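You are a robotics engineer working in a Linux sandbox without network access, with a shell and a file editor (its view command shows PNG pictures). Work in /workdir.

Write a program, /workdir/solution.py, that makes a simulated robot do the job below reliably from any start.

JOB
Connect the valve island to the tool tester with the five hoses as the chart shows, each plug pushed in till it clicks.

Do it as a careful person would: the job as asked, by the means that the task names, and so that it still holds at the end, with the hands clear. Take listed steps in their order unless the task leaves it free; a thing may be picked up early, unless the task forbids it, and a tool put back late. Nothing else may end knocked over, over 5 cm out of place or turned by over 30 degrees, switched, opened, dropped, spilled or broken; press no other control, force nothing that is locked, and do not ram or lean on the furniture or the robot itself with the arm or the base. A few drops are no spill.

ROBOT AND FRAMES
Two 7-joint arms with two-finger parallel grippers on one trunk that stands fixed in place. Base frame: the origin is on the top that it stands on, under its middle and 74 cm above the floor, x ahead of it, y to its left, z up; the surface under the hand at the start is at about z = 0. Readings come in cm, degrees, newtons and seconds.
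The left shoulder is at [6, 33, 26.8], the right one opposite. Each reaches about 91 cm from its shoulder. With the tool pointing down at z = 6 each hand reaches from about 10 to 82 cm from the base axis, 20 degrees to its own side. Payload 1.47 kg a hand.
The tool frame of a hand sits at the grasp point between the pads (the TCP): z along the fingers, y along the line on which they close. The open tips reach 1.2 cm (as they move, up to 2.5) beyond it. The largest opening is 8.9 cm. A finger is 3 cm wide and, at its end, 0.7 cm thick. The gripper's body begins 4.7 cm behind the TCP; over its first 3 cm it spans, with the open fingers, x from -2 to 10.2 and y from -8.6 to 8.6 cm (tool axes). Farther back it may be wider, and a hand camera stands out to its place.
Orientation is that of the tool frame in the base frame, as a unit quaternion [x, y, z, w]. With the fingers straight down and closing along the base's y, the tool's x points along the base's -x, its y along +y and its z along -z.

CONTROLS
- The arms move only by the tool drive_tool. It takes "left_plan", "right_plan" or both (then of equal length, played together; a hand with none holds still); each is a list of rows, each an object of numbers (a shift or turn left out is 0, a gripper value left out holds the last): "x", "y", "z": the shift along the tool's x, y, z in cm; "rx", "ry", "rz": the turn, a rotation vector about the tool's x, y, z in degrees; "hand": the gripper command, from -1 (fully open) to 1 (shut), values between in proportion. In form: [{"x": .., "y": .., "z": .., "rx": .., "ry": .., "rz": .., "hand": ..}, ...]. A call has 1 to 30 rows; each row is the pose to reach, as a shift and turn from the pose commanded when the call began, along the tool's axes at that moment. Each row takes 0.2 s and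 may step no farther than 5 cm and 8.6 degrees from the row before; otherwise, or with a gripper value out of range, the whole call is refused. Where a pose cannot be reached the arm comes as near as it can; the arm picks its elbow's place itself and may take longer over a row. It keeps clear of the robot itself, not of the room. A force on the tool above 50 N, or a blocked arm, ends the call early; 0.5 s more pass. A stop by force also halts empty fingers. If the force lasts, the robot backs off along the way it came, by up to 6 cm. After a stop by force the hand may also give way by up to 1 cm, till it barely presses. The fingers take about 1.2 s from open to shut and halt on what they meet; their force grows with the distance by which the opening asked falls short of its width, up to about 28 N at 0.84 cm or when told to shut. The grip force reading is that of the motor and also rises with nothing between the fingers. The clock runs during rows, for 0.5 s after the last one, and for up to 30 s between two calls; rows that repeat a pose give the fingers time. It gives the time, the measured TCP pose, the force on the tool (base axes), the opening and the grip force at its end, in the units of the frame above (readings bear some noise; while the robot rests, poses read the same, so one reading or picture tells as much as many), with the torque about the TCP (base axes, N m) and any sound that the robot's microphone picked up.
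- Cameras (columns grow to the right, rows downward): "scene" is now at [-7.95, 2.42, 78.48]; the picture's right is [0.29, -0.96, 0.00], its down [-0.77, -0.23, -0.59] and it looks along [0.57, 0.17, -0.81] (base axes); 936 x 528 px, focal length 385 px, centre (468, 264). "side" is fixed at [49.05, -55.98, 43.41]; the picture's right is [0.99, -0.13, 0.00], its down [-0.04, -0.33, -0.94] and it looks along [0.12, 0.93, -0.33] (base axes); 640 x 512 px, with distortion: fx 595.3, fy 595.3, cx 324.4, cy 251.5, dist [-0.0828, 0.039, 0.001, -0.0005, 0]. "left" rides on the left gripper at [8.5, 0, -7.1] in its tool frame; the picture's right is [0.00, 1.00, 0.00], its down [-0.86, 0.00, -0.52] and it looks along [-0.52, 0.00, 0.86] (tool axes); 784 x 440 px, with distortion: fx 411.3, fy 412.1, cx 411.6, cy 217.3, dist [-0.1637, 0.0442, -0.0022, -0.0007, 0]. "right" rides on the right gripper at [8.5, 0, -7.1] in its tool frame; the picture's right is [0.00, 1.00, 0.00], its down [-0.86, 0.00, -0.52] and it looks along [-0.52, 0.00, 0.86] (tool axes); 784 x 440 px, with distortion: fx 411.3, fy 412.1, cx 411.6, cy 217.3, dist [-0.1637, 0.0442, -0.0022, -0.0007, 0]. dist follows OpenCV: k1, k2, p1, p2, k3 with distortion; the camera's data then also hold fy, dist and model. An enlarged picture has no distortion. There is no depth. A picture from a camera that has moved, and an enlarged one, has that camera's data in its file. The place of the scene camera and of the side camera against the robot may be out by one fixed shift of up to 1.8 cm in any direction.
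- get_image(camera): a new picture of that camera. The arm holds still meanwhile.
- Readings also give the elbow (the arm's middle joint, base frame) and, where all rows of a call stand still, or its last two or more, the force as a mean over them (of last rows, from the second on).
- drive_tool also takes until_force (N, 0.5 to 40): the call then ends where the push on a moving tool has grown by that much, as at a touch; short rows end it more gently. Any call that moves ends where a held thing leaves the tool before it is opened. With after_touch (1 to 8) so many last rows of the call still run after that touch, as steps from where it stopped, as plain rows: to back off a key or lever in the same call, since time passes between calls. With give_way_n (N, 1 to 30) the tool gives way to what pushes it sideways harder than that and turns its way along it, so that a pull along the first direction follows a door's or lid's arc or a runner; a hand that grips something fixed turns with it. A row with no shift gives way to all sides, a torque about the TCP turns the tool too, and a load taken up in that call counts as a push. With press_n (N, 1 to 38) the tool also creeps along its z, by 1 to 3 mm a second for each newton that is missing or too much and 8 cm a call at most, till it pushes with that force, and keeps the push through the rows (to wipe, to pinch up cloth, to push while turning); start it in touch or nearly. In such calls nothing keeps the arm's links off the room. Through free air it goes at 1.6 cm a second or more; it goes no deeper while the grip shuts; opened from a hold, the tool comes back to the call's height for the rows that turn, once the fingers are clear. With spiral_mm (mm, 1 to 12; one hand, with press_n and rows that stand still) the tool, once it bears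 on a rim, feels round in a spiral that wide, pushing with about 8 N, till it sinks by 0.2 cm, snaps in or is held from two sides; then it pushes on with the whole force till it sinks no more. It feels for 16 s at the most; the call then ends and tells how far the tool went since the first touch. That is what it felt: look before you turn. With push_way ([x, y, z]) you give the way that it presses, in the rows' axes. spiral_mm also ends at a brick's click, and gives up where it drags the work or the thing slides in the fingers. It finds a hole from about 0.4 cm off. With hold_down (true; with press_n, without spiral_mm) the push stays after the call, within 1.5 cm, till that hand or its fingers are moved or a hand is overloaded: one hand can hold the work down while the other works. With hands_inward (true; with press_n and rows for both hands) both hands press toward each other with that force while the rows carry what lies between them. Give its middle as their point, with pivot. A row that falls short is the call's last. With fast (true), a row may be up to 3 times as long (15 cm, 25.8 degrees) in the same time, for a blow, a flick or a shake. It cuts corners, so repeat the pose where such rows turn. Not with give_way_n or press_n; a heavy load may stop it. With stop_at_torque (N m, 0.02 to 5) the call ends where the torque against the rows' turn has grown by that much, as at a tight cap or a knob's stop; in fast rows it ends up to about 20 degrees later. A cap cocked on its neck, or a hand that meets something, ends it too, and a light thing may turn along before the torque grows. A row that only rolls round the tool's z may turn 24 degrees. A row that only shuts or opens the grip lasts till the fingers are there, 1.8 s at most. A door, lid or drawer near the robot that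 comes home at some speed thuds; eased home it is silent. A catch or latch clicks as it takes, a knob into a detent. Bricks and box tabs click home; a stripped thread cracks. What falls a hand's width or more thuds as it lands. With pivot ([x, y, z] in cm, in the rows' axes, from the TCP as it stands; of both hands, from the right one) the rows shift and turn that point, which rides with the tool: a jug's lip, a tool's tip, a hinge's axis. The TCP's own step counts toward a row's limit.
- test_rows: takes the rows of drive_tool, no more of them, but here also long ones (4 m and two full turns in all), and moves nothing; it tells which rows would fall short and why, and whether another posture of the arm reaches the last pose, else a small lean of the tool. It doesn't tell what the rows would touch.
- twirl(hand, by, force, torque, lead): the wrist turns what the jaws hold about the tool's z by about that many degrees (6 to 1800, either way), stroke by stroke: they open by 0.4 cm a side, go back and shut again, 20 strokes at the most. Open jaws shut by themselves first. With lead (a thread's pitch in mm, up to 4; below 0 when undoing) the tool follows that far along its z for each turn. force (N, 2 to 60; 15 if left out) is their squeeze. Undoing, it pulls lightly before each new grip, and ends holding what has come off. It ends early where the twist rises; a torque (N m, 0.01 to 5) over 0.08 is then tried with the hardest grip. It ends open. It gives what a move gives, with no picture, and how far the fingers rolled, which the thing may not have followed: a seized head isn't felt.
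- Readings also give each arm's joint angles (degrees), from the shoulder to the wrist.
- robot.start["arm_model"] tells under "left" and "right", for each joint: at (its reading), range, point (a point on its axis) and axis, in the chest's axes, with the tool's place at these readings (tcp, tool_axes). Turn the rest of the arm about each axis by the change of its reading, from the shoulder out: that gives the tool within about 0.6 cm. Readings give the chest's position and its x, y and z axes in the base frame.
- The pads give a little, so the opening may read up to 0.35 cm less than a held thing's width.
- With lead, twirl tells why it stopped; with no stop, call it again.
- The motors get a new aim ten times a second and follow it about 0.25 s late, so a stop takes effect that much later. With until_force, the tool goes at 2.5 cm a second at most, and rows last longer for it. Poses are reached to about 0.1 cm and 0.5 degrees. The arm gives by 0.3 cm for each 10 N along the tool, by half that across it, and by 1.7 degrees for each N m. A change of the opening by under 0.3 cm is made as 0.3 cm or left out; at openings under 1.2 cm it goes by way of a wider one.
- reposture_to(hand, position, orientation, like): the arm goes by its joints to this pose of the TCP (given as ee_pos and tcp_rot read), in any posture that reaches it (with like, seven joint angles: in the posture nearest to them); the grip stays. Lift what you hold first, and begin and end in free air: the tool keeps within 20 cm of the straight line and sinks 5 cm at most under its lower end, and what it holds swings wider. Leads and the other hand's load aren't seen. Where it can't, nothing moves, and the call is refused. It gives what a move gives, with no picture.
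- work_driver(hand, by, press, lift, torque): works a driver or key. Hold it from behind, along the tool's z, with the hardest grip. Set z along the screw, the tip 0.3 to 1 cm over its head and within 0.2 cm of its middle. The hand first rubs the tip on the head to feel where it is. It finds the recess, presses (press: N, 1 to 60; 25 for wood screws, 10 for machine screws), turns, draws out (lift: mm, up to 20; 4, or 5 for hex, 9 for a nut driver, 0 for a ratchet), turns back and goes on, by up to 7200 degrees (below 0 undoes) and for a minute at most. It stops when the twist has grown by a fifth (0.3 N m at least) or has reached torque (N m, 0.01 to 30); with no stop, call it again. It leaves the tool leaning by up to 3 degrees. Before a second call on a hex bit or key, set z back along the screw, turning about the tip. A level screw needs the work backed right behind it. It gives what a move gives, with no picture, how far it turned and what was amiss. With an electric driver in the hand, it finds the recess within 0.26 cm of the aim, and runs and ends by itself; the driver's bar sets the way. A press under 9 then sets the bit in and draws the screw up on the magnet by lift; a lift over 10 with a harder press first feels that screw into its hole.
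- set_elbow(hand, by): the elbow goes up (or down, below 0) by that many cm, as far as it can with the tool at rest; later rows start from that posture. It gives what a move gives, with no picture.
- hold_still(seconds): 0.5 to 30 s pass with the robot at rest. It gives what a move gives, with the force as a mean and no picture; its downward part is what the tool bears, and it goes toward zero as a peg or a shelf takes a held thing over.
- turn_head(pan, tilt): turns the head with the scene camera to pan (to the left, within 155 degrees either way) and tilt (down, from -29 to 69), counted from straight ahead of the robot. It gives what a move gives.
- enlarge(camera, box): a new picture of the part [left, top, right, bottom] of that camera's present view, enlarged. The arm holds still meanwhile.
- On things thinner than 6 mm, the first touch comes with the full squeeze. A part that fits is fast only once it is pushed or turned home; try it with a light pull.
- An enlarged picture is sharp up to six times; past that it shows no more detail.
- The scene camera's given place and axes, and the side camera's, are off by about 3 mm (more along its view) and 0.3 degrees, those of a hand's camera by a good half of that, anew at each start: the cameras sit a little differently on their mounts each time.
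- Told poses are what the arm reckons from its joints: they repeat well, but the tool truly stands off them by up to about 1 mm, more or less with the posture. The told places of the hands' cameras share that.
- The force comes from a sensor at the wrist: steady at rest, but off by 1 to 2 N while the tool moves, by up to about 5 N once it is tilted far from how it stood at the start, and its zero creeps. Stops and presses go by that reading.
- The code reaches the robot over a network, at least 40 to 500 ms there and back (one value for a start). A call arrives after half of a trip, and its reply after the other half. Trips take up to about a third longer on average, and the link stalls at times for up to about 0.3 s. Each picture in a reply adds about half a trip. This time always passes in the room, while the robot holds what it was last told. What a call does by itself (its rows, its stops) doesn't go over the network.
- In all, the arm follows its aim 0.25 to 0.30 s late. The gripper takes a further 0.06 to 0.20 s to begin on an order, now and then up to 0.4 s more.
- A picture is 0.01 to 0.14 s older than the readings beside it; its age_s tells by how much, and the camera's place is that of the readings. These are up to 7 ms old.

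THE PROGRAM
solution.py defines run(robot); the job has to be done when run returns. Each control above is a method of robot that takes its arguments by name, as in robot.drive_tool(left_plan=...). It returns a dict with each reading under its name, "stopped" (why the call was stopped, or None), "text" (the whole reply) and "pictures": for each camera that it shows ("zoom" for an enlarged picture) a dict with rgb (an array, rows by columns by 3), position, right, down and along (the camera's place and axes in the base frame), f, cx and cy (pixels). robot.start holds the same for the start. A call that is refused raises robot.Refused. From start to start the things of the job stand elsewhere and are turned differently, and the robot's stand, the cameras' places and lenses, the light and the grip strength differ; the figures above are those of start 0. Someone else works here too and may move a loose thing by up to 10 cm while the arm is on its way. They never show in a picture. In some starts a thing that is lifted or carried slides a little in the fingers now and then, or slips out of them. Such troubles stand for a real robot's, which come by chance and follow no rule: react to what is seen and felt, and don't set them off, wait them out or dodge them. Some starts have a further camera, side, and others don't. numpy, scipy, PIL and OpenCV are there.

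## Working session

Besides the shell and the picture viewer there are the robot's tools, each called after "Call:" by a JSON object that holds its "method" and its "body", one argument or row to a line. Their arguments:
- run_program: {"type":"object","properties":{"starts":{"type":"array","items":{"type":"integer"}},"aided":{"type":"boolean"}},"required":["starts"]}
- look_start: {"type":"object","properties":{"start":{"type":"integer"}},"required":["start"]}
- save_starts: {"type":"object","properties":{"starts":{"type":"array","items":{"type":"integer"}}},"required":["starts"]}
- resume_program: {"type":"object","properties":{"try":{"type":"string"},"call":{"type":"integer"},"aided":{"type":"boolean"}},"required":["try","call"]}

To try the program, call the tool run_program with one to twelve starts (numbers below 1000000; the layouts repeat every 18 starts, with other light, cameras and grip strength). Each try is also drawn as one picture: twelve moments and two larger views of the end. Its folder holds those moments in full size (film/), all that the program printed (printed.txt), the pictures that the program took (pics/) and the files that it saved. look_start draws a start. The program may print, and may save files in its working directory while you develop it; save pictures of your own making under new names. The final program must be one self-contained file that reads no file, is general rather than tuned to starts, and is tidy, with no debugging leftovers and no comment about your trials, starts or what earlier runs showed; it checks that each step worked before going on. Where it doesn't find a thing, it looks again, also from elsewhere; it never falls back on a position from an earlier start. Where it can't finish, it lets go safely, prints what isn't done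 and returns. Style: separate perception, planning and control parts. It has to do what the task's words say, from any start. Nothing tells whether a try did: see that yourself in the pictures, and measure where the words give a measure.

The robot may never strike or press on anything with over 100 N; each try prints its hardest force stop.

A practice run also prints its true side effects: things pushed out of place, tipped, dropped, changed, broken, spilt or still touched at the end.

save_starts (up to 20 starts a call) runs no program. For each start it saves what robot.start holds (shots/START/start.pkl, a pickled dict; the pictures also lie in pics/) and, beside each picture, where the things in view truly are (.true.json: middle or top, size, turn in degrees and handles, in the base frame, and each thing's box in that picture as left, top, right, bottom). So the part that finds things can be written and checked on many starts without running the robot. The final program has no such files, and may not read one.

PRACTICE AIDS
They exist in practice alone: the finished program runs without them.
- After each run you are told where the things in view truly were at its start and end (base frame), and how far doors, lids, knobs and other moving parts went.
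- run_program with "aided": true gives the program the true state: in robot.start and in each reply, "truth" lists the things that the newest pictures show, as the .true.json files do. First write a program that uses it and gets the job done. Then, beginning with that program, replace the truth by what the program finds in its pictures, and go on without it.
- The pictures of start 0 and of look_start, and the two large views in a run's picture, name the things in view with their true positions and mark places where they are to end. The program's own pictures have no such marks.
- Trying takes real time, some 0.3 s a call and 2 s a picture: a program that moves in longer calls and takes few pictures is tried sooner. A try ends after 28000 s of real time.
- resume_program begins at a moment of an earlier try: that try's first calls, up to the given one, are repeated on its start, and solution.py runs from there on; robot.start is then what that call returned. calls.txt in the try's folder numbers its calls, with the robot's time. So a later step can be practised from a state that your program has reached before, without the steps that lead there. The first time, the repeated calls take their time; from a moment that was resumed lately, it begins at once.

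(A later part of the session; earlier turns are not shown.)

```bash
cd /workdir && ls && wc -l src/*.py && cat src/1_geometry.py src/2_perception.py
```

```text
__pycache__
mk.sh
pics
runs
shots
solution.py
src
src_019
src_023
src_026
src_028
start0
tmp
  200 src/1_geometry.py
  480 src/2_perception.py
  416 src/3_planning.py
  233 src/4_control.py
  403 src/5_job.py
   74 src/9_dev.py
 1806 total
"""Connect the valve island to the tool tester with five hoses, as the chart shows.

The left arm does the work and its hand camera does the looking. It finds the ports and reads
their labels and the chart, draws the hoses aside into lanes, so that no finished loop comes to
lie on a loose hose, and then pushes each hose's plugs into their ports till they click.

Lengths are in cm, angles in degrees and forces in newtons. Places are given in the bench frame:
the base frame turned about z, so that x points out of the ports and y along their row.
"""
from collections import Counter
from contextlib import suppress
from copy import copy
from dataclasses import dataclass, field, replace
from itertools import chain

import cv2
import numpy as np
from scipy import ndimage
from scipy.optimize import linear_sum_assignment
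from scipy.spatial.transform import Rotation

# The parts.
HOSE_COUNT = 5
HOSE_LENGTH = 47.0          # between the middles of its plugs
HOSE_WIDTH = 0.6
NIPPLE_LENGTH = 1.3
NIPPLE_WIDTH = 0.7
BODY_LENGTH = 2.7
BODY_WIDTH = 1.44
RING_RADII = (0.73, 1.0)    # the steel ring round a port
RING_HEIGHT = 0.3
HOLE_RADIUS = 0.37

# The hand.
FULL_OPENING = 8.9
FINGER_END = 2.5            # how far nearly shut fingers reach beyond the TCP
FINGER_HALF_WIDTH = 1.5
FINGER_THICKNESS = 0.7
CAMERA_PLACE = np.array([8.5, 0.0, -7.1])
CAMERA_TILT = 31.1

UP = np.array([0.0, 0.0, 1.0])


# ----------------------------------------------------------------------------------------------
# Geometry
# ----------------------------------------------------------------------------------------------

def turn_about_z(angle):
    return Rotation.from_euler("z", angle, degrees=True).as_matrix()


def direction_of(heading):
    return np.array([np.cos(np.radians(heading)), np.sin(np.radians(heading))])


def heading_of(direction):
    return float(np.degrees(np.arctan2(direction[1], direction[0])))


def wrapped(angle):
    return (angle + 180.0) % 360.0 - 180.0


def tool_axes(heading, lean=0.0, roll=0.0):
    """Fingers down with the camera toward heading; the wrist leans that way and rolls about it."""
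    turn = Rotation.from_euler("ZXY", [heading, roll, lean], degrees=True)
    return turn.as_matrix() @ np.diag([1.0, -1.0, -1.0])


@dataclass
class Pose:
    position: np.ndarray
    axes: np.ndarray

    @classmethod
    def placing(cls, tool_point, place, axes):
        """The pose with these axes that brings a point of the tool to a place."""
        return cls(np.asarray(place, float) - axes @ tool_point, axes)

    @classmethod
    def viewing(cls, place, tilt, heading=0.0):
        """The pose that has the hand camera at a place, looking tilt off the vertical."""
        return cls.placing(CAMERA_PLACE, place, tool_axes(heading, tilt - CAMERA_TILT))

    def shifted(self, shift):
        return Pose(self.position + shift, self.axes)

    def backed(self, distance):
        """The pose drawn back along the fingers."""
        return self.shifted(-distance * self.axes[:, 2])

    def apply(self, tool_points):
        return self.position + np.asarray(tool_points) @ self.axes.T


def waypoints(start, poses, step, turn_step):
    """Poses at most a step and a turn apart, on straight lines from a start through some poses."""
    path = []
    for last, pose in zip([start, *poses], poses):
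        shift = pose.position - last.position
        turn = Rotation.from_matrix(pose.axes @ last.axes.T).as_rotvec()
        count = int(np.ceil(max(np.linalg.norm(shift) / step, np.degrees(np.linalg.norm(turn)) / turn_step, 1)))
        path += [Pose(last.position + shift * part, Rotation.from_rotvec(turn * part).as_matrix() @ last.axes)
                 for part in np.arange(1, count + 1) / count]
    return path


class Camera:
    """A picture with the place and the lens that it was taken with."""

    def __init__(self, picture, frame, shift=0.0):
        self.rgb = np.asarray(picture["rgb"], np.float32)
        self.position = np.asarray(picture["position"], float) @ frame + shift
        self.axes = np.array([picture["right"], picture["down"], picture["along"]], float) @ frame
        self.focal = np.array([picture["f"], picture.get("fy", picture["f"])], float)
        self.centre = np.array([picture["cx"], picture["cy"]], float)
        self.lens = np.asarray(picture.get("dist", np.zeros(5)), float)
        self.free_rows = self.rgb.shape[0]

    def project(self, points):
        """The pixels of points; those far outside the view come out negative."""
        local = (np.asarray(points) - self.position) @ self.axes.T
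        depth = np.maximum(local[..., 2], 1e-3)
        x, y = local[..., 0] / depth, local[..., 1] / depth
        outside = x * x + y * y > 2.5
        x, y = np.where(outside, 0.0, x), np.where(outside, 0.0, y)
        r2 = x * x + y * y
        k1, k2, p1, p2, k3 = self.lens
        radial = 1 + r2 * (k1 + r2 * (k2 + r2 * k3))
        bent = np.stack([x * radial + 2 * p1 * x * y + p2 * (r2 + 2 * x * x),
                         y * radial + 2 * p2 * x * y + p1 * (r2 + 2 * y * y)], axis=-1)
        return np.where(outside[..., None], -100.0, bent * self.focal + self.centre)

    def sample(self, points):
        """The colours seen at a grid of points, and which of the points are in free view."""
        pixels = self.project(points).astype(np.float32)
        colours = cv2.remap(self.rgb, pixels, None, cv2.INTER_LINEAR, borderMode=cv2.BORDER_REPLICATE)
        limits = (self.rgb.shape[1] - 1, self.free_rows - 1)
        return colours, np.all((pixels >= 0) & (pixels <= limits), axis=-1)


def grid(origin, row_axis, rows, column_axis, columns):
    """Points on a plane, as an array of rows by columns by 3."""
    return (np.asarray(origin, float) + np.multiply.outer(rows, row_axis)[:, None]
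            + np.multiply.outer(columns, column_axis)[None])


class ArmModel:
    """The kinematics of one arm, in the base frame."""

    def __init__(self, model, chest):
        self.home = np.array(model["at"], float)
        self.limits = np.array(model["range"], float)
        self.points = np.array(model["point"], float) + chest
        self.axes = np.array(model["axis"], float)
        self.axes /= np.linalg.norm(self.axes, axis=1, keepdims=True)
        self.tool = Pose(np.array(model["tcp"], float) + chest,
                         Rotation.from_matrix(np.array(model["tool_axes"]).T).as_matrix())

    def chain(self, joints):
        """The joints' points and axes, and the tool's pose."""
        turns = Rotation.from_rotvec(self.axes * np.radians(joints - self.home)[:, None]).as_matrix()
        rotation, shift, points, axes = np.eye(3), np.zeros(3), [], []
        for point, axis, turn in zip(self.points, self.axes, turns):
            points.append(rotation @ point + shift)
            axes.append(rotation @ axis)
            shift = shift + rotation @ (point - turn @ point)
            rotation = rotation @ turn
        tool = Pose(rotation @ self.tool.position + shift, rotation @ self.tool.axes)
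        return np.array(points), np.array(axes), tool

    def swivel(self, joints):
        """How far the elbow is swung to the right about the line from shoulder to wrist."""
        shoulder, elbow, wrist = self.chain(joints)[0][[1, 3, 5]]
        line = (wrist - shoulder) / np.linalg.norm(wrist - shoulder)
        top = UP - line * line[2]
        return np.degrees(np.arctan2((elbow - shoulder) @ np.cross(line, top), (elbow - shoulder) @ top))

    def solve(self, pose, swivel, joints):
        """The joint angles near the given ones that reach a pose with that swivel, or None."""
        joints = np.array(joints, float)
        for _ in range(60):
            points, axes, tool = self.chain(joints)
            present = self.swivel(joints)
            error = np.r_[pose.position - tool.position,
                          30 * Rotation.from_matrix(pose.axes @ tool.axes.T).as_rotvec(),
                          20 * np.radians(wrapped(swivel - present))]
            if np.abs(error).max() < 0.05:
                return wrapped(joints)
            jacobian = np.zeros((7, 7))
            jacobian[:3] = np.cross(axes, tool.position - points).T
            jacobian[3:6] = 30 * axes.T
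            for joint in range(4):
                jacobian[6, joint] = 2000 * (self.swivel(joints + 0.01 * np.eye(7)[joint]) - present)
            step = np.degrees(np.linalg.solve(jacobian.T @ jacobian + np.eye(7), jacobian.T @ error))
            joints += step * min(1.0, 15 / np.abs(step).max())
        return None


# ----------------------------------------------------------------------------------------------
# Perception: colours
# ----------------------------------------------------------------------------------------------

COLOURS = ("red", "yellow", "green", "blue", "black")
HUES = np.array([0.0, 52.0, 138.0, 220.0])
BRASS = COLOURS.index("yellow")
BLACK = COLOURS.index("black")
PLAIN = -1


def disc(diameter):
    size = int(round(diameter)) // 2 * 2 + 1
    return cv2.getStructuringElement(cv2.MORPH_ELLIPSE, (size, size))


def opened(mask, diameter):
    return cv2.morphologyEx(mask.astype(np.uint8), cv2.MORPH_OPEN, disc(diameter)) > 0


def closed(mask, diameter):
    return cv2.morphologyEx(mask.astype(np.uint8), cv2.MORPH_CLOSE, disc(diameter)) > 0


def white_of(colours):
    """The colour of the pale ground among some colours; if it is overexposed, its dimmer parts tell the tint."""
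    colours = colours.reshape(-1, 3) + 1.0
    darkest = colours.min(axis=1)
    level = np.percentile(darkest, 92)
    white = np.median(colours[darkest >= 0.8 * level], axis=0)
    dimmer = colours[(darkest >= 0.68 * level) & (colours.max(axis=1) < 250)]
    if white.max() < 250 or len(dimmer) < 200:
        return white
    tint = np.median(dimmer, axis=0)
    return tint * (white / tint).max()


def classify(relative, level=1.0):
    """Each pixel's index in COLOURS, or PLAIN, from its colour relative to the ground's white."""
    hue, saturation, value = cv2.split(cv2.cvtColor(relative.astype(np.float32), cv2.COLOR_RGB2HSV))
    vivid = (saturation > 0.42) & (saturation * value > 0.17 * level)
    nearest = np.abs(wrapped(hue[..., None] - HUES)).argmin(axis=-1)
    # A shadow on the table is warmer in tint than the table, and black plastic is cooler.
    tint = np.log((relative[..., 2] + 0.02) / (relative[..., 0] + 0.02))
    limit = 0.53 + 2.3 * np.clip(np.minimum(tint, 0.24 - tint), -0.09, 0.08)
    return np.where(vivid, nearest, np.where(value < limit * level, BLACK, PLAIN))


# ----------------------------------------------------------------------------------------------
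# Perception: the camera's mount
# ----------------------------------------------------------------------------------------------

# The outline of a wide open finger as the hand camera sees it: each edge's ends and its outward way.
FINGER_OUTLINE = (((1.47, 4.65, 1.15), (1.47, 5.03, 1.15), (0, 0, 1)),
                  ((1.17, 4.5, 1.15), (-1.07, 4.5, 1.15), (0, 0, 1)),
                  ((-1.47, 4.5, 0.75), (-1.47, 4.5, -0.85), (-1, 0, 0)),
                  ((1.47, 5.28, 0.85), (1.47, 5.28, -0.05), (0, 1, 0)))


def mount_error(cameras, hand):
    """How far the hand camera sits off its told place, in tool axes, from where the open fingers show.

    The fingers are what stays dark in all the pictures; hand is the pose for the last of them.
    """
    camera = copy(cameras[-1])
    camera.rgb = np.max([other.rgb for other in cameras], axis=0)
    points = np.vstack([np.linspace(start, end, 8) for start, end, _ in FINGER_OUTLINE])
    outward = np.repeat([way for _, _, way in FINGER_OUTLINE], 8, axis=0)
    points, outward = (np.vstack([part, part * (1, -1, 1)]) for part in (points, outward))
    error = np.zeros(3)
    for reach, depth in ((0.72, 0.14), (0.12, 0.06)):
        steps = np.linspace(-reach, reach, 15)
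        errors = error + np.stack(np.meshgrid(steps, steps, steps), axis=-1).reshape(-1, 1, 3)
        outside, inside = (camera.sample(hand.apply(points + side * outward - errors))[0] for side in (depth, -depth))
        contrast = (outside - inside).mean(axis=(1, 2))
        error = errors[contrast.argmax(), 0]
    return error if contrast.max() > 40 else np.zeros(3)


# ----------------------------------------------------------------------------------------------
# Perception: the ports and their labels
# ----------------------------------------------------------------------------------------------

@dataclass(eq=False)
class Port:
    place: np.ndarray           # the middle of its hole, on the box's face
    label: tuple = None


def ring_match(camera, x, ys, zs):
    """How much each point of an upright plane looks like the middle of a port (rows are z)."""
    step = ys[1] - ys[0]
    colours, seen = camera.sample(grid([x, 0, 0], UP, zs, [0, 1, 0], ys))
    brightness = np.log(colours.min(axis=-1) + 12.0)
    sight = camera.position - (x, ys.mean(), zs.mean())
    parallax = -RING_HEIGHT * sight[1:] / sight[0]
    half = int(1.45 / step)
    dz, dy = np.mgrid[-half:half + 1, -half:half + 1] * step
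    radius = np.hypot(dy - parallax[0], dz - parallax[1])
    pattern = ((radius > RING_RADII[0]) & (radius < RING_RADII[1])) - 1.0 * (np.hypot(dy, dz) < HOLE_RADIUS)
    pattern = ndimage.gaussian_filter(pattern, 0.06 / step).astype(np.float32)
    padded = cv2.copyMakeBorder(brightness, half, half, half, half, cv2.BORDER_REPLICATE)
    return np.where(seen, cv2.matchTemplate(padded, pattern, cv2.TM_CCOEFF_NORMED), 0.0)


def ring_volume(cameras, xs, ys, zs):
    """The views' mean ring match over a block of space, indexed by x, z and y."""
    return np.array([np.mean([ring_match(camera, x, ys, zs) for camera in cameras], axis=0) for x in xs])


def find_port_row(cameras, xs, ys, zs, known):
    """The best row of evenly spaced rings beside the known rows, or None."""
    volume = ndimage.maximum_filter(ring_volume(cameras, xs, ys, zs), (1, 2, 2))
    for row in known:
        volume[..., (ys > row[0, 1] - 2.5) & (ys < row[-1, 1] + 2.5)] = 0.0
    best_score, best_row = 0.34, None
    for pitch in np.arange(2.8, 4.6, 0.04):
        shifts = np.round(np.arange(HOSE_COUNT) * pitch / (ys[1] - ys[0])).astype(int)
        rings = np.array([volume[..., shift:shift + len(ys) - shifts[-1]] for shift in shifts])
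        score = (rings.min(axis=0) + rings.mean(axis=0)) / 2
        i, k, j = np.unravel_index(score.argmax(), score.shape)
        if score[i, k, j] > best_score and rings[:, i, k, j].min() > 0.27:
            best_score, best_row = score[i, k, j], np.array([[xs[i], ys[j + shift], zs[k]] for shift in shifts])
    return best_row


def refine_port_row(cameras, row):
    """The row's ports as two close views show them, or None."""
< truncated lines 350-419 >
...and 0.82 < cv2.contourArea(corners) / mask.sum() < 1.1


def chart_label(colours, mask):
    """The lettering in one of the chart's boxes."""
    corners = box_corners(mask)
    height = 80
    width = int(height * np.linalg.norm(corners[1] - corners[0]) / np.linalg.norm(corners[3] - corners[0]))
    upright = np.float32([[0, 0], [width, 0], [width, height], [0, height]])
    patch = cv2.warpPerspective(colours, cv2.getPerspectiveTransform(corners, upright), (width, height))
    return lettering(patch[4:-4, 4:-4])


def read_chart(camera, middle):
    """The chart's lines near a place, by colour: each joins two lettered boxes."""
    scale = 12.0
    points = grid(middle, [-0.45, 0, 0.89], np.arange(24, -24, -1 / scale), [0, 1, 0], np.arange(-36, 36, 1 / scale))
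    colours, seen = camera.sample(points)
    relative = cv2.GaussianBlur(colours / white_of(colours[seen]), (0, 0), 0.7)
    darkest = relative.min(axis=-1)
    paper = cv2.morphologyEx(darkest, cv2.MORPH_CLOSE, disc(5.5 * scale))
    ink = (darkest < 0.76 * paper) & (darkest < 0.45 * paper + 0.55 * cv2.erode(darkest, disc(0.8 * scale)))
    gaps, _ = ndimage.label(~ink)
    ink |= (np.bincount(gaps.ravel()) < 9 * scale ** 2)[gaps]
    thick = cv2.morphologyEx(ink.astype(np.uint8), cv2.MORPH_OPEN, np.ones((21, 21), np.uint8)) > 0
    boxes, _ = ndimage.label(thick)
    classes, lines = classify(relative, paper), {}
    for colour in range(len(COLOURS)):
        bars, _ = ndimage.label(opened((classes == colour) & ink & ~thick, 0.4 * scale))
        for number, (_, columns) in enumerate(ndimage.find_objects(bars), 1):
            if columns.stop - columns.start < 8 * scale:
                continue
            near = cv2.dilate((bars == number).astype(np.uint8), np.ones((1, 17), np.uint8)) > 0
            ends = [boxes == box for box in np.unique(boxes[near & thick])]
            if len(ends) == 2 and all(seen[end].all() and is_box(end) for end in ends):
                lines[colour] = [chart_label(colours, end) for end in ends]
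    return lines


def is_legible(labels, ports):
    return all(max(label_likeness(label, port.label) for port in ports) > 0.5 for label in labels)


def match_chart(lines, ports):
    """For each colour its two ports, the one with the greater y first; None if a label is unclear."""
    ends = [(colour, label) for colour, labels in lines.items() for label in labels]
    likeness = np.array([[label_likeness(label, port.label) for port in ports] for _, label in ends])
    rows, columns = linear_sum_assignment(-likeness)
    if likeness[rows, columns].min() < 0.4:
        return None
    wiring = {}
    for row, column in zip(rows, columns):
        wiring.setdefault(ends[row][0], []).append(ports[column])
    return {colour: sorted(pair, key=lambda port: -port.place[1]) for colour, pair in wiring.items()}


# ----------------------------------------------------------------------------------------------
# Perception: the table, the hoses and their plugs
# ----------------------------------------------------------------------------------------------

class Bench:
    """What stands fixed: the two boxes with their ports, the table and the idle arm's post."""

    def __init__(self, rows, post):
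        self.rows, self.post = rows, post
        self.ports = [port for row in rows for port in row]
        self.face = max(port.place[0] for port in self.ports)
        self.first, self.last = self.ports[0].place[1], self.ports[-1].place[1]
        self.blocks = []
        for row in rows:
            (x, left, z), right = row[0].place, row[-1].place[1]
            self.blocks.append(np.array([[x - 10, left - 2.4, -5], [x + 0.1, right + 2.4, z + 4.0]]))
            self.blocks.append(np.array([[x - 10, left - 1.6, -5], [x - 0.5, right + 1.6, z + 7.3]]))
        self.front = self.end = np.inf      # the table's edges in x and in y

    def row_of(self, port):
        return next(row for row in self.rows if port in row)

    def inside_table(self, points):
        """How far points lie within the table's edges."""
        return ((self.front, self.end) - np.asarray(points)[..., :2]).min(axis=-1)

    def shows(self, points, eye):
        """Which points are on the table, and not behind a box as seen from an eye."""
        shown = (self.inside_table(points) > -0.5) & (points[..., 0] > self.face - 6)
        for block in self.blocks:
            entry, leave = (block[:, None, None] - eye) / (points - eye + 1e-9)
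            entry, leave = np.minimum(entry, leave).max(axis=-1), np.maximum(entry, leave).min(axis=-1)
            shown &= entry > np.minimum(leave, 1.0)
        return shown

    def clearance(self, points):
        """The least distance from some points to the boxes."""
        return min(np.linalg.norm(np.maximum(np.maximum(low - points, points - high), 0), axis=-1).min()
                   for low, high in self.blocks)


@dataclass(eq=False)
class Plug:
    colour: int
    middle: np.ndarray          # of its body
    direction: np.ndarray       # toward its tip
    hose: np.ndarray = field(default=None, repr=False)      # points along its hose
    covered: float = 0.0        # how much of that hose lies under other hoses

    @property
    def tip(self):
        return self.middle + self.direction * (BODY_LENGTH / 2 + NIPPLE_LENGTH)

    @property
    def is_far_end(self):
        """Whether it points along the bench, away from the robot."""
        return self.direction[1] > -0.2


def patch_points(along, across):
    """Points of a rectangle in a plug's or a finger's own axes."""
    return np.array([(a, b) for a in np.linspace(*along) for b in across])


def placed(points, middle, direction):
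    """Such points on the table, for one or for many places and directions."""
    middle, direction = np.asarray(middle)[..., None, :], np.asarray(direction)[..., None, :]
    return middle + points[:, :1] * direction + points[:, 1:] * (direction[..., ::-1] * (-1, 1))


class TableMap:
    """The table as seen from straight above, with each spot's colour."""

    TRACE_STEP = 0.4
    BODY = patch_points((-1.3, 1.3, 9), (-0.58, -0.3, 0.3, 0.58))
    NIPPLE = patch_points((1.95, 2.5, 3), (-0.15, 0.15))
    TAIL = patch_points((-4.4, -2.9, 4), (-0.12, 0.12))
    FERRULE = patch_points((-2.05, -1.85, 2), (-0.1, 0.1))
    AROUND = np.vstack([patch_points((-1.1, 1.1, 4), (-0.92, 0.92)),
                        patch_points((1.7, 2.0, 2), (-0.58, 0.58)),
                        patch_points((-2.0, -1.7, 2), (-0.62, 0.62))])

    def __init__(self, camera, bench, corner, size, scale):
        self.corner, self.scale, self.eye = np.asarray(corner, float), scale, camera.position
        xs, ys = (np.arange(int(length * scale)) / scale for length in size)
        points = grid([*self.corner, BODY_WIDTH / 2], [1, 0, 0], xs, [0, 1, 0], ys)
        colours, seen = camera.sample(points)
        self.seen = seen & bench.shows(points, camera.position)
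        self.on_table = bench.inside_table(points) > 0.3
        self.white = white_of(colours[self.seen]) if self.seen.any() else np.full(3, 255.0)
        relative = cv2.GaussianBlur(colours / self.white, (0, 0), 0.7)
        darkest = np.where(self.seen, relative.min(axis=-1), 0).astype(np.float32)
        level = cv2.blur(cv2.morphologyEx(darkest, cv2.MORPH_CLOSE, disc(3.5 * scale)), (5, 5))
        classes = np.where(self.seen, classify(relative, np.maximum(level, 0.3)), PLAIN)
        # Thin dark lines are shadows, and thin pale lines in black are highlights.
        black = closed(opened(classes == BLACK, 0.3 * scale), 0.7 * scale)
        self.classes = np.where(np.isin(classes, (BLACK, PLAIN)), np.where(black, BLACK, PLAIN), classes)
        self.bulky = opened(self.classes != PLAIN, 1.05 * scale)
        self.layers = [ndimage.gaussian_filter((self.classes == colour).astype(np.float32), 0.09 * scale)
                       for colour in range(len(COLOURS))]
        self.things = sum(self.layers)

    def read(self, layer, points, order=1):
        indices = np.moveaxis((np.asarray(points) - self.corner) * self.scale, -1, 0)
        return ndimage.map_coordinates(layer, indices, order=order, output=float)

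    def sees(self, points):
        return self.read(self.seen, points, order=0) > 0

    def others(self, colour, points):
        """How far each point is taken up by something of another colour."""
        return self.read(self.things, points) - self.read(self.layers[colour], points)

    def plug_score(self, colour, middles, directions):
        def share(layer, points):
            return self.read(layer, placed(points, middles, directions)).mean(axis=-1)

        own = self.layers[colour]
        body = 0.7 * share(own, self.BODY) + 0.3 * share(self.things, self.BODY)
        return (body - 0.7 * share(own, self.AROUND) + 0.25 * share(self.layers[BRASS], self.NIPPLE)
                + 0.15 * share(own, self.TAIL) - 0.15 * share(own, self.FERRULE))

    def fit_plug(self, colour, middle):
        """The best fit of a plug near a place: its score and the plug."""
        heading, score = 0.0, 0.0
        for reach, turn, turns in ((0.6, 180.0, 31), (0.24, 12.0, 9), (0.08, 4.0, 9)):
            steps = np.linspace(-reach, reach, 7)
            dx, dy, dh = (part.ravel() for part in np.meshgrid(steps, steps, np.linspace(-turn, turn, turns)))
            middles = middle + np.column_stack([dx, dy])
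            scores = self.plug_score(colour, middles, direction_of(heading + dh).T)
            best = scores.argmax()
            middle, heading, score = middles[best], heading + dh[best], scores[best]
        return score, Plug(colour, middle, direction_of(heading))

    def seated_plug(self, colour, port):
        """The plug in a port, at the place on the map where it shows."""
        middle = port.place + (BODY_LENGTH / 2, 0, 0)
        sight = (middle - self.eye) / (middle - self.eye)[2]
        return Plug(colour, (middle + sight * (BODY_WIDTH / 2 - middle[2]))[:2], np.array([-1.0, 0.0]))

    def plugs(self, colour, seated=()):
        """The loose plugs of one colour that lie in view, each with its hose traced."""
        bulk = ndimage.gaussian_filter(self.layers[colour], 0.5 * self.scale)
        peaks = (bulk == ndimage.maximum_filter(bulk, int(1.5 * self.scale))) & (bulk > 0.52) & self.on_table
        peaks = sorted(np.argwhere(peaks), key=lambda peak: -bulk[tuple(peak)])[:8]
        fits = [self.fit_plug(colour, self.corner + peak / self.scale) for peak in peaks]
        found = []
        for score, plug in sorted(fits, key=lambda fit: -fit[0]):
            taken = [point for other in found for point in (other.middle, *other.hose[:-15])]
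            apart = (all(np.linalg.norm(plug.middle - point) > 1.3 for point in taken)
                     and all(np.linalg.norm(plug.middle - other.middle) > 3.5 for other in seated))
            if score > 0.75 and apart and len(found) + len(seated) < 2:
                self.trace(plug)
                found.append(plug)
        return found

    def trace(self, plug):
        """Follow a plug's hose as far as it is in view, also under other hoses."""
        own = self.layers[plug.colour]
        point, heading = plug.middle - 2.4 * plug.direction, heading_of(-plug.direction)
        turns, ahead = np.arange(-16.0, 16.1, 2.0), np.array([0.4, 0.9, 1.4, 2.0])
        path, last_seen = [point], 0
        while len(path) * self.TRACE_STEP < HOSE_LENGTH - 5 and (len(path) - last_seen) * self.TRACE_STEP < 8:
            directions = direction_of(heading + turns).T
            points = placed(np.array([(a, b) for a in ahead for b in (-0.2, 0, 0.2)]), point, directions)
            scores = (self.read(own, points) + 0.2 * self.read(self.things, points)).mean(axis=-1)
            best = np.argmax(scores - 0.004 * np.abs(turns))
            point, heading = point + self.TRACE_STEP * directions[best], heading + turns[best]
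            path.append(point)
            if self.read(own, [point])[0] > 0.5:
                last_seen = len(path)
        plug.hose = np.array(path[:max(last_seen, 1)])
        plug.covered = self.TRACE_STEP * float((self.others(plug.colour, plug.hose) > 0.5).sum())

    def hose_at(self, colour, spot):
        """The middle and the direction of a hose near a spot, or None."""
        points = self.corner + np.argwhere(self.classes == colour) / self.scale
        for _ in range(2):
            near = points[np.linalg.norm(points - spot, axis=1) < 1.9]
            if not 1.0 < len(near) / self.scale ** 2 < 3.4:
                return None
            spot = near.mean(axis=0)
        direction = np.linalg.eigh(np.cov(near.T))[1][:, 1]
        slant = (spot - self.eye[:2]) / self.eye[2]
        return spot + slant * (BODY_WIDTH - HOSE_WIDTH) / 2, direction


def table_edge(camera, origin, outward, along):
    """How far outward from an origin the table ends: where the colour of a strip changes for good."""
    distances = np.arange(0.0, 40.0, 0.2)
    colours, seen = camera.sample(grid(origin, outward, distances, along, np.arange(0.0, 20.0, 0.5)))
    count = np.argmin(np.r_[seen.all(axis=1), False])
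    if count < 20:
        return np.inf
    profile = ndimage.median_filter(np.log(np.median(colours[:count], axis=1) + 10), (3, 1), mode="nearest")
    profile = ndimage.grey_closing(np.pad(profile, ((0, 25), (0, 0)), "edge"), (25, 1))
    change = np.linalg.norm(profile[6:] - profile[:-6], axis=1)
    sharp = np.flatnonzero(change > max(0.15, 0.4 * change.max()))
    return distances[sharp[0] + 5] if len(sharp) else np.inf


def table_edges(camera, bench):
    """The x of the table's front edge and the y of its end beyond the boxes."""
    x, y = bench.face + 4, bench.last - 6
    return (x + table_edge(camera, [x, bench.first - 15, 0], [1, 0, 0], [0, 1, 0]),
            y + table_edge(camera, [x, y, 0], [0, 1, 0], [1, 0, 0]))


def slid_tip(tip, slide):
    """The likeliest place of a held plug's tip that the camera has seen slide along the tool's x."""
    sight = tip - CAMERA_PLACE
    return tip + slide * np.array([0.4, 0.0, -0.6 * sight[2] / sight[0]])


def held_tip(camera, hand, depth):
    """Where along the tool's x the held plug's nipple ends, if its axis lies at that depth."""
    along = np.arange(-5.5, -1.0, 0.02)
    points = hand.apply(grid([0, 0, depth], [1, 0, 0], along, [0, 1, 0], np.arange(-0.6, 0.61, 0.04)))
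    colours = cv2.GaussianBlur(camera.sample(points)[0], (0, 0), 1.2)
    red, green, blue = np.moveaxis(colours + 4.0, -1, 0)
    brass = (blue < 0.58 * green) & (green < 1.05 * red) & (green > 0.5 * red)
    filled = np.maximum.accumulate(brass, axis=1) & np.maximum.accumulate(brass[:, ::-1], axis=1)[:, ::-1]
    stretches, _ = ndimage.label(ndimage.median_filter(filled.sum(axis=1) * 0.04, 7) > 0.35)
    starts = [rows.start for rows, in ndimage.find_objects(stretches) if rows.stop - rows.start > 10]
    return along[starts[-1]] if starts and starts[-1] > 0 else None
```

```bash
cd /workdir && sed -n 145,225p src/2_perception.py
```

```text
def lettering(patch):
    """The pale lettering on a dark patch: its picture at a fixed size, and its width by height."""
    grey = cv2.normalize(cv2.GaussianBlur(patch.min(axis=-1), (0, 0), 0.8), None, 0, 255, cv2.NORM_MINMAX)
    _, ink = cv2.threshold(grey.astype(np.uint8), 0, 1, cv2.THRESH_OTSU)
    _, marks, stats, _ = cv2.connectedComponentsWithStats(ink)
    heights = stats[1:, cv2.CC_STAT_HEIGHT]
    if len(heights) == 0:
        return np.zeros((20, 60)), 1.0
    letters = np.isin(marks, 1 + np.flatnonzero(heights > 0.6 * heights.max()))
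    left, top, width, height = cv2.boundingRect(letters.astype(np.uint8))
    picture = cv2.resize(grey[top:top + height, left:left + width], (60, 20), interpolation=cv2.INTER_AREA)
    picture = ndimage.gaussian_filter(picture, 1.0)
    picture -= picture.mean()
    return picture / (np.linalg.norm(picture) + 1e-6), width / height


def port_label(camera, place, pitch):
    """The lettering above a port."""
    points = grid(place, UP, np.arange(3.35, 1.15, -0.03), [0, 1, 0], np.arange(-pitch / 2, pitch / 2, 0.03))
    return lettering(camera.sample(points)[0])


def label_likeness(one, other):
    return float((one[0] * other[0]).sum() - 0.3 * abs(np.log(one[1] / other[1])))


def plug_gap(camera, port, colour, white):
    """How far a plug of that colour stands off its seat in a port, or None if there is none."""
    step = 0.05
    xs = np.arange(0.0, 5.2, step)
    points = grid(port.place + 0.4 * UP, [1, 0, 0], xs, [0, 1, 0], np.arange(-0.55, 0.56, step))
    colours = cv2.GaussianBlur(camera.sample(points)[0], (0, 0), 1.0)
    share = (classify(colours / white, 0.9) == colour).mean(axis=1)
    ends = np.flatnonzero((xs > BODY_LENGTH - 0.6) & (xs < BODY_LENGTH + 1.6))
    scores = [share[end - 30:end].mean() - share[end:end + 14].mean() for end in ends]
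    return xs[ends[np.argmax(scores)]] - BODY_LENGTH if max(scores) > 0.35 else None


# ----------------------------------------------------------------------------------------------
# Perception: the chart
# ----------------------------------------------------------------------------------------------

def box_corners(mask):
    """The corners of a roughly upright box: top left, top right, bottom right, bottom left."""
    picks = [np.argmin(columns + rows), np.argmax(columns - rows),
             np.argmax(columns + rows), np.argmin(columns - rows)]
    return np.float32([[columns[pick], rows[pick]] for pick in picks])


def is_box(mask):
    corners = box_corners(mask)
    width, height = np.linalg.norm(corners[[1, 3]] - corners[0], axis=1)
    return 0.9 * height < width < 4 * height and 0.82 < cv2.contourArea(corners) / mask.sum() < 1.1


def chart_label(colours, mask):
    """The lettering in one of the chart's boxes."""
    corners = box_corners(mask)
    height = 80
    width = int(height * np.linalg.norm(corners[1] - corners[0]) / np.linalg.norm(corners[3] - corners[0]))
    upright = np.float32([[0, 0], [width, 0], [width, height], [0, height]])
    patch = cv2.warpPerspective(colours, cv2.getPerspectiveTransform(corners, upright), (width, height))
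    return lettering(patch[4:-4, 4:-4])


def read_chart(camera, middle):
    """The chart's lines near a place, by colour: each joins two lettered boxes."""
    scale = 12.0
    points = grid(middle, [-0.45, 0, 0.89], np.arange(24, -24, -1 / scale), [0, 1, 0], np.arange(-36, 36, 1 / scale))
    colours, seen = camera.sample(points)
    relative = cv2.GaussianBlur(colours / white_of(colours[seen]), (0, 0), 0.7)
    darkest = relative.min(axis=-1)
    paper = cv2.morphologyEx(darkest, cv2.MORPH_CLOSE, disc(5.5 * scale))
    ink = (darkest < 0.76 * paper) & (darkest < 0.45 * paper + 0.55 * cv2.erode(darkest, disc(0.8 * scale)))
    gaps, _ = ndimage.label(~ink)
    ink |= (np.bincount(gaps.ravel()) < 9 * scale ** 2)[gaps]
    thick = cv2.morphologyEx(ink.astype(np.uint8), cv2.MORPH_OPEN, np.ones((21, 21), np.uint8)) > 0
    boxes, _ = ndimage.label(thick)
    classes, lines = classify(relative, paper), {}
    for colour in range(len(COLOURS)):
```

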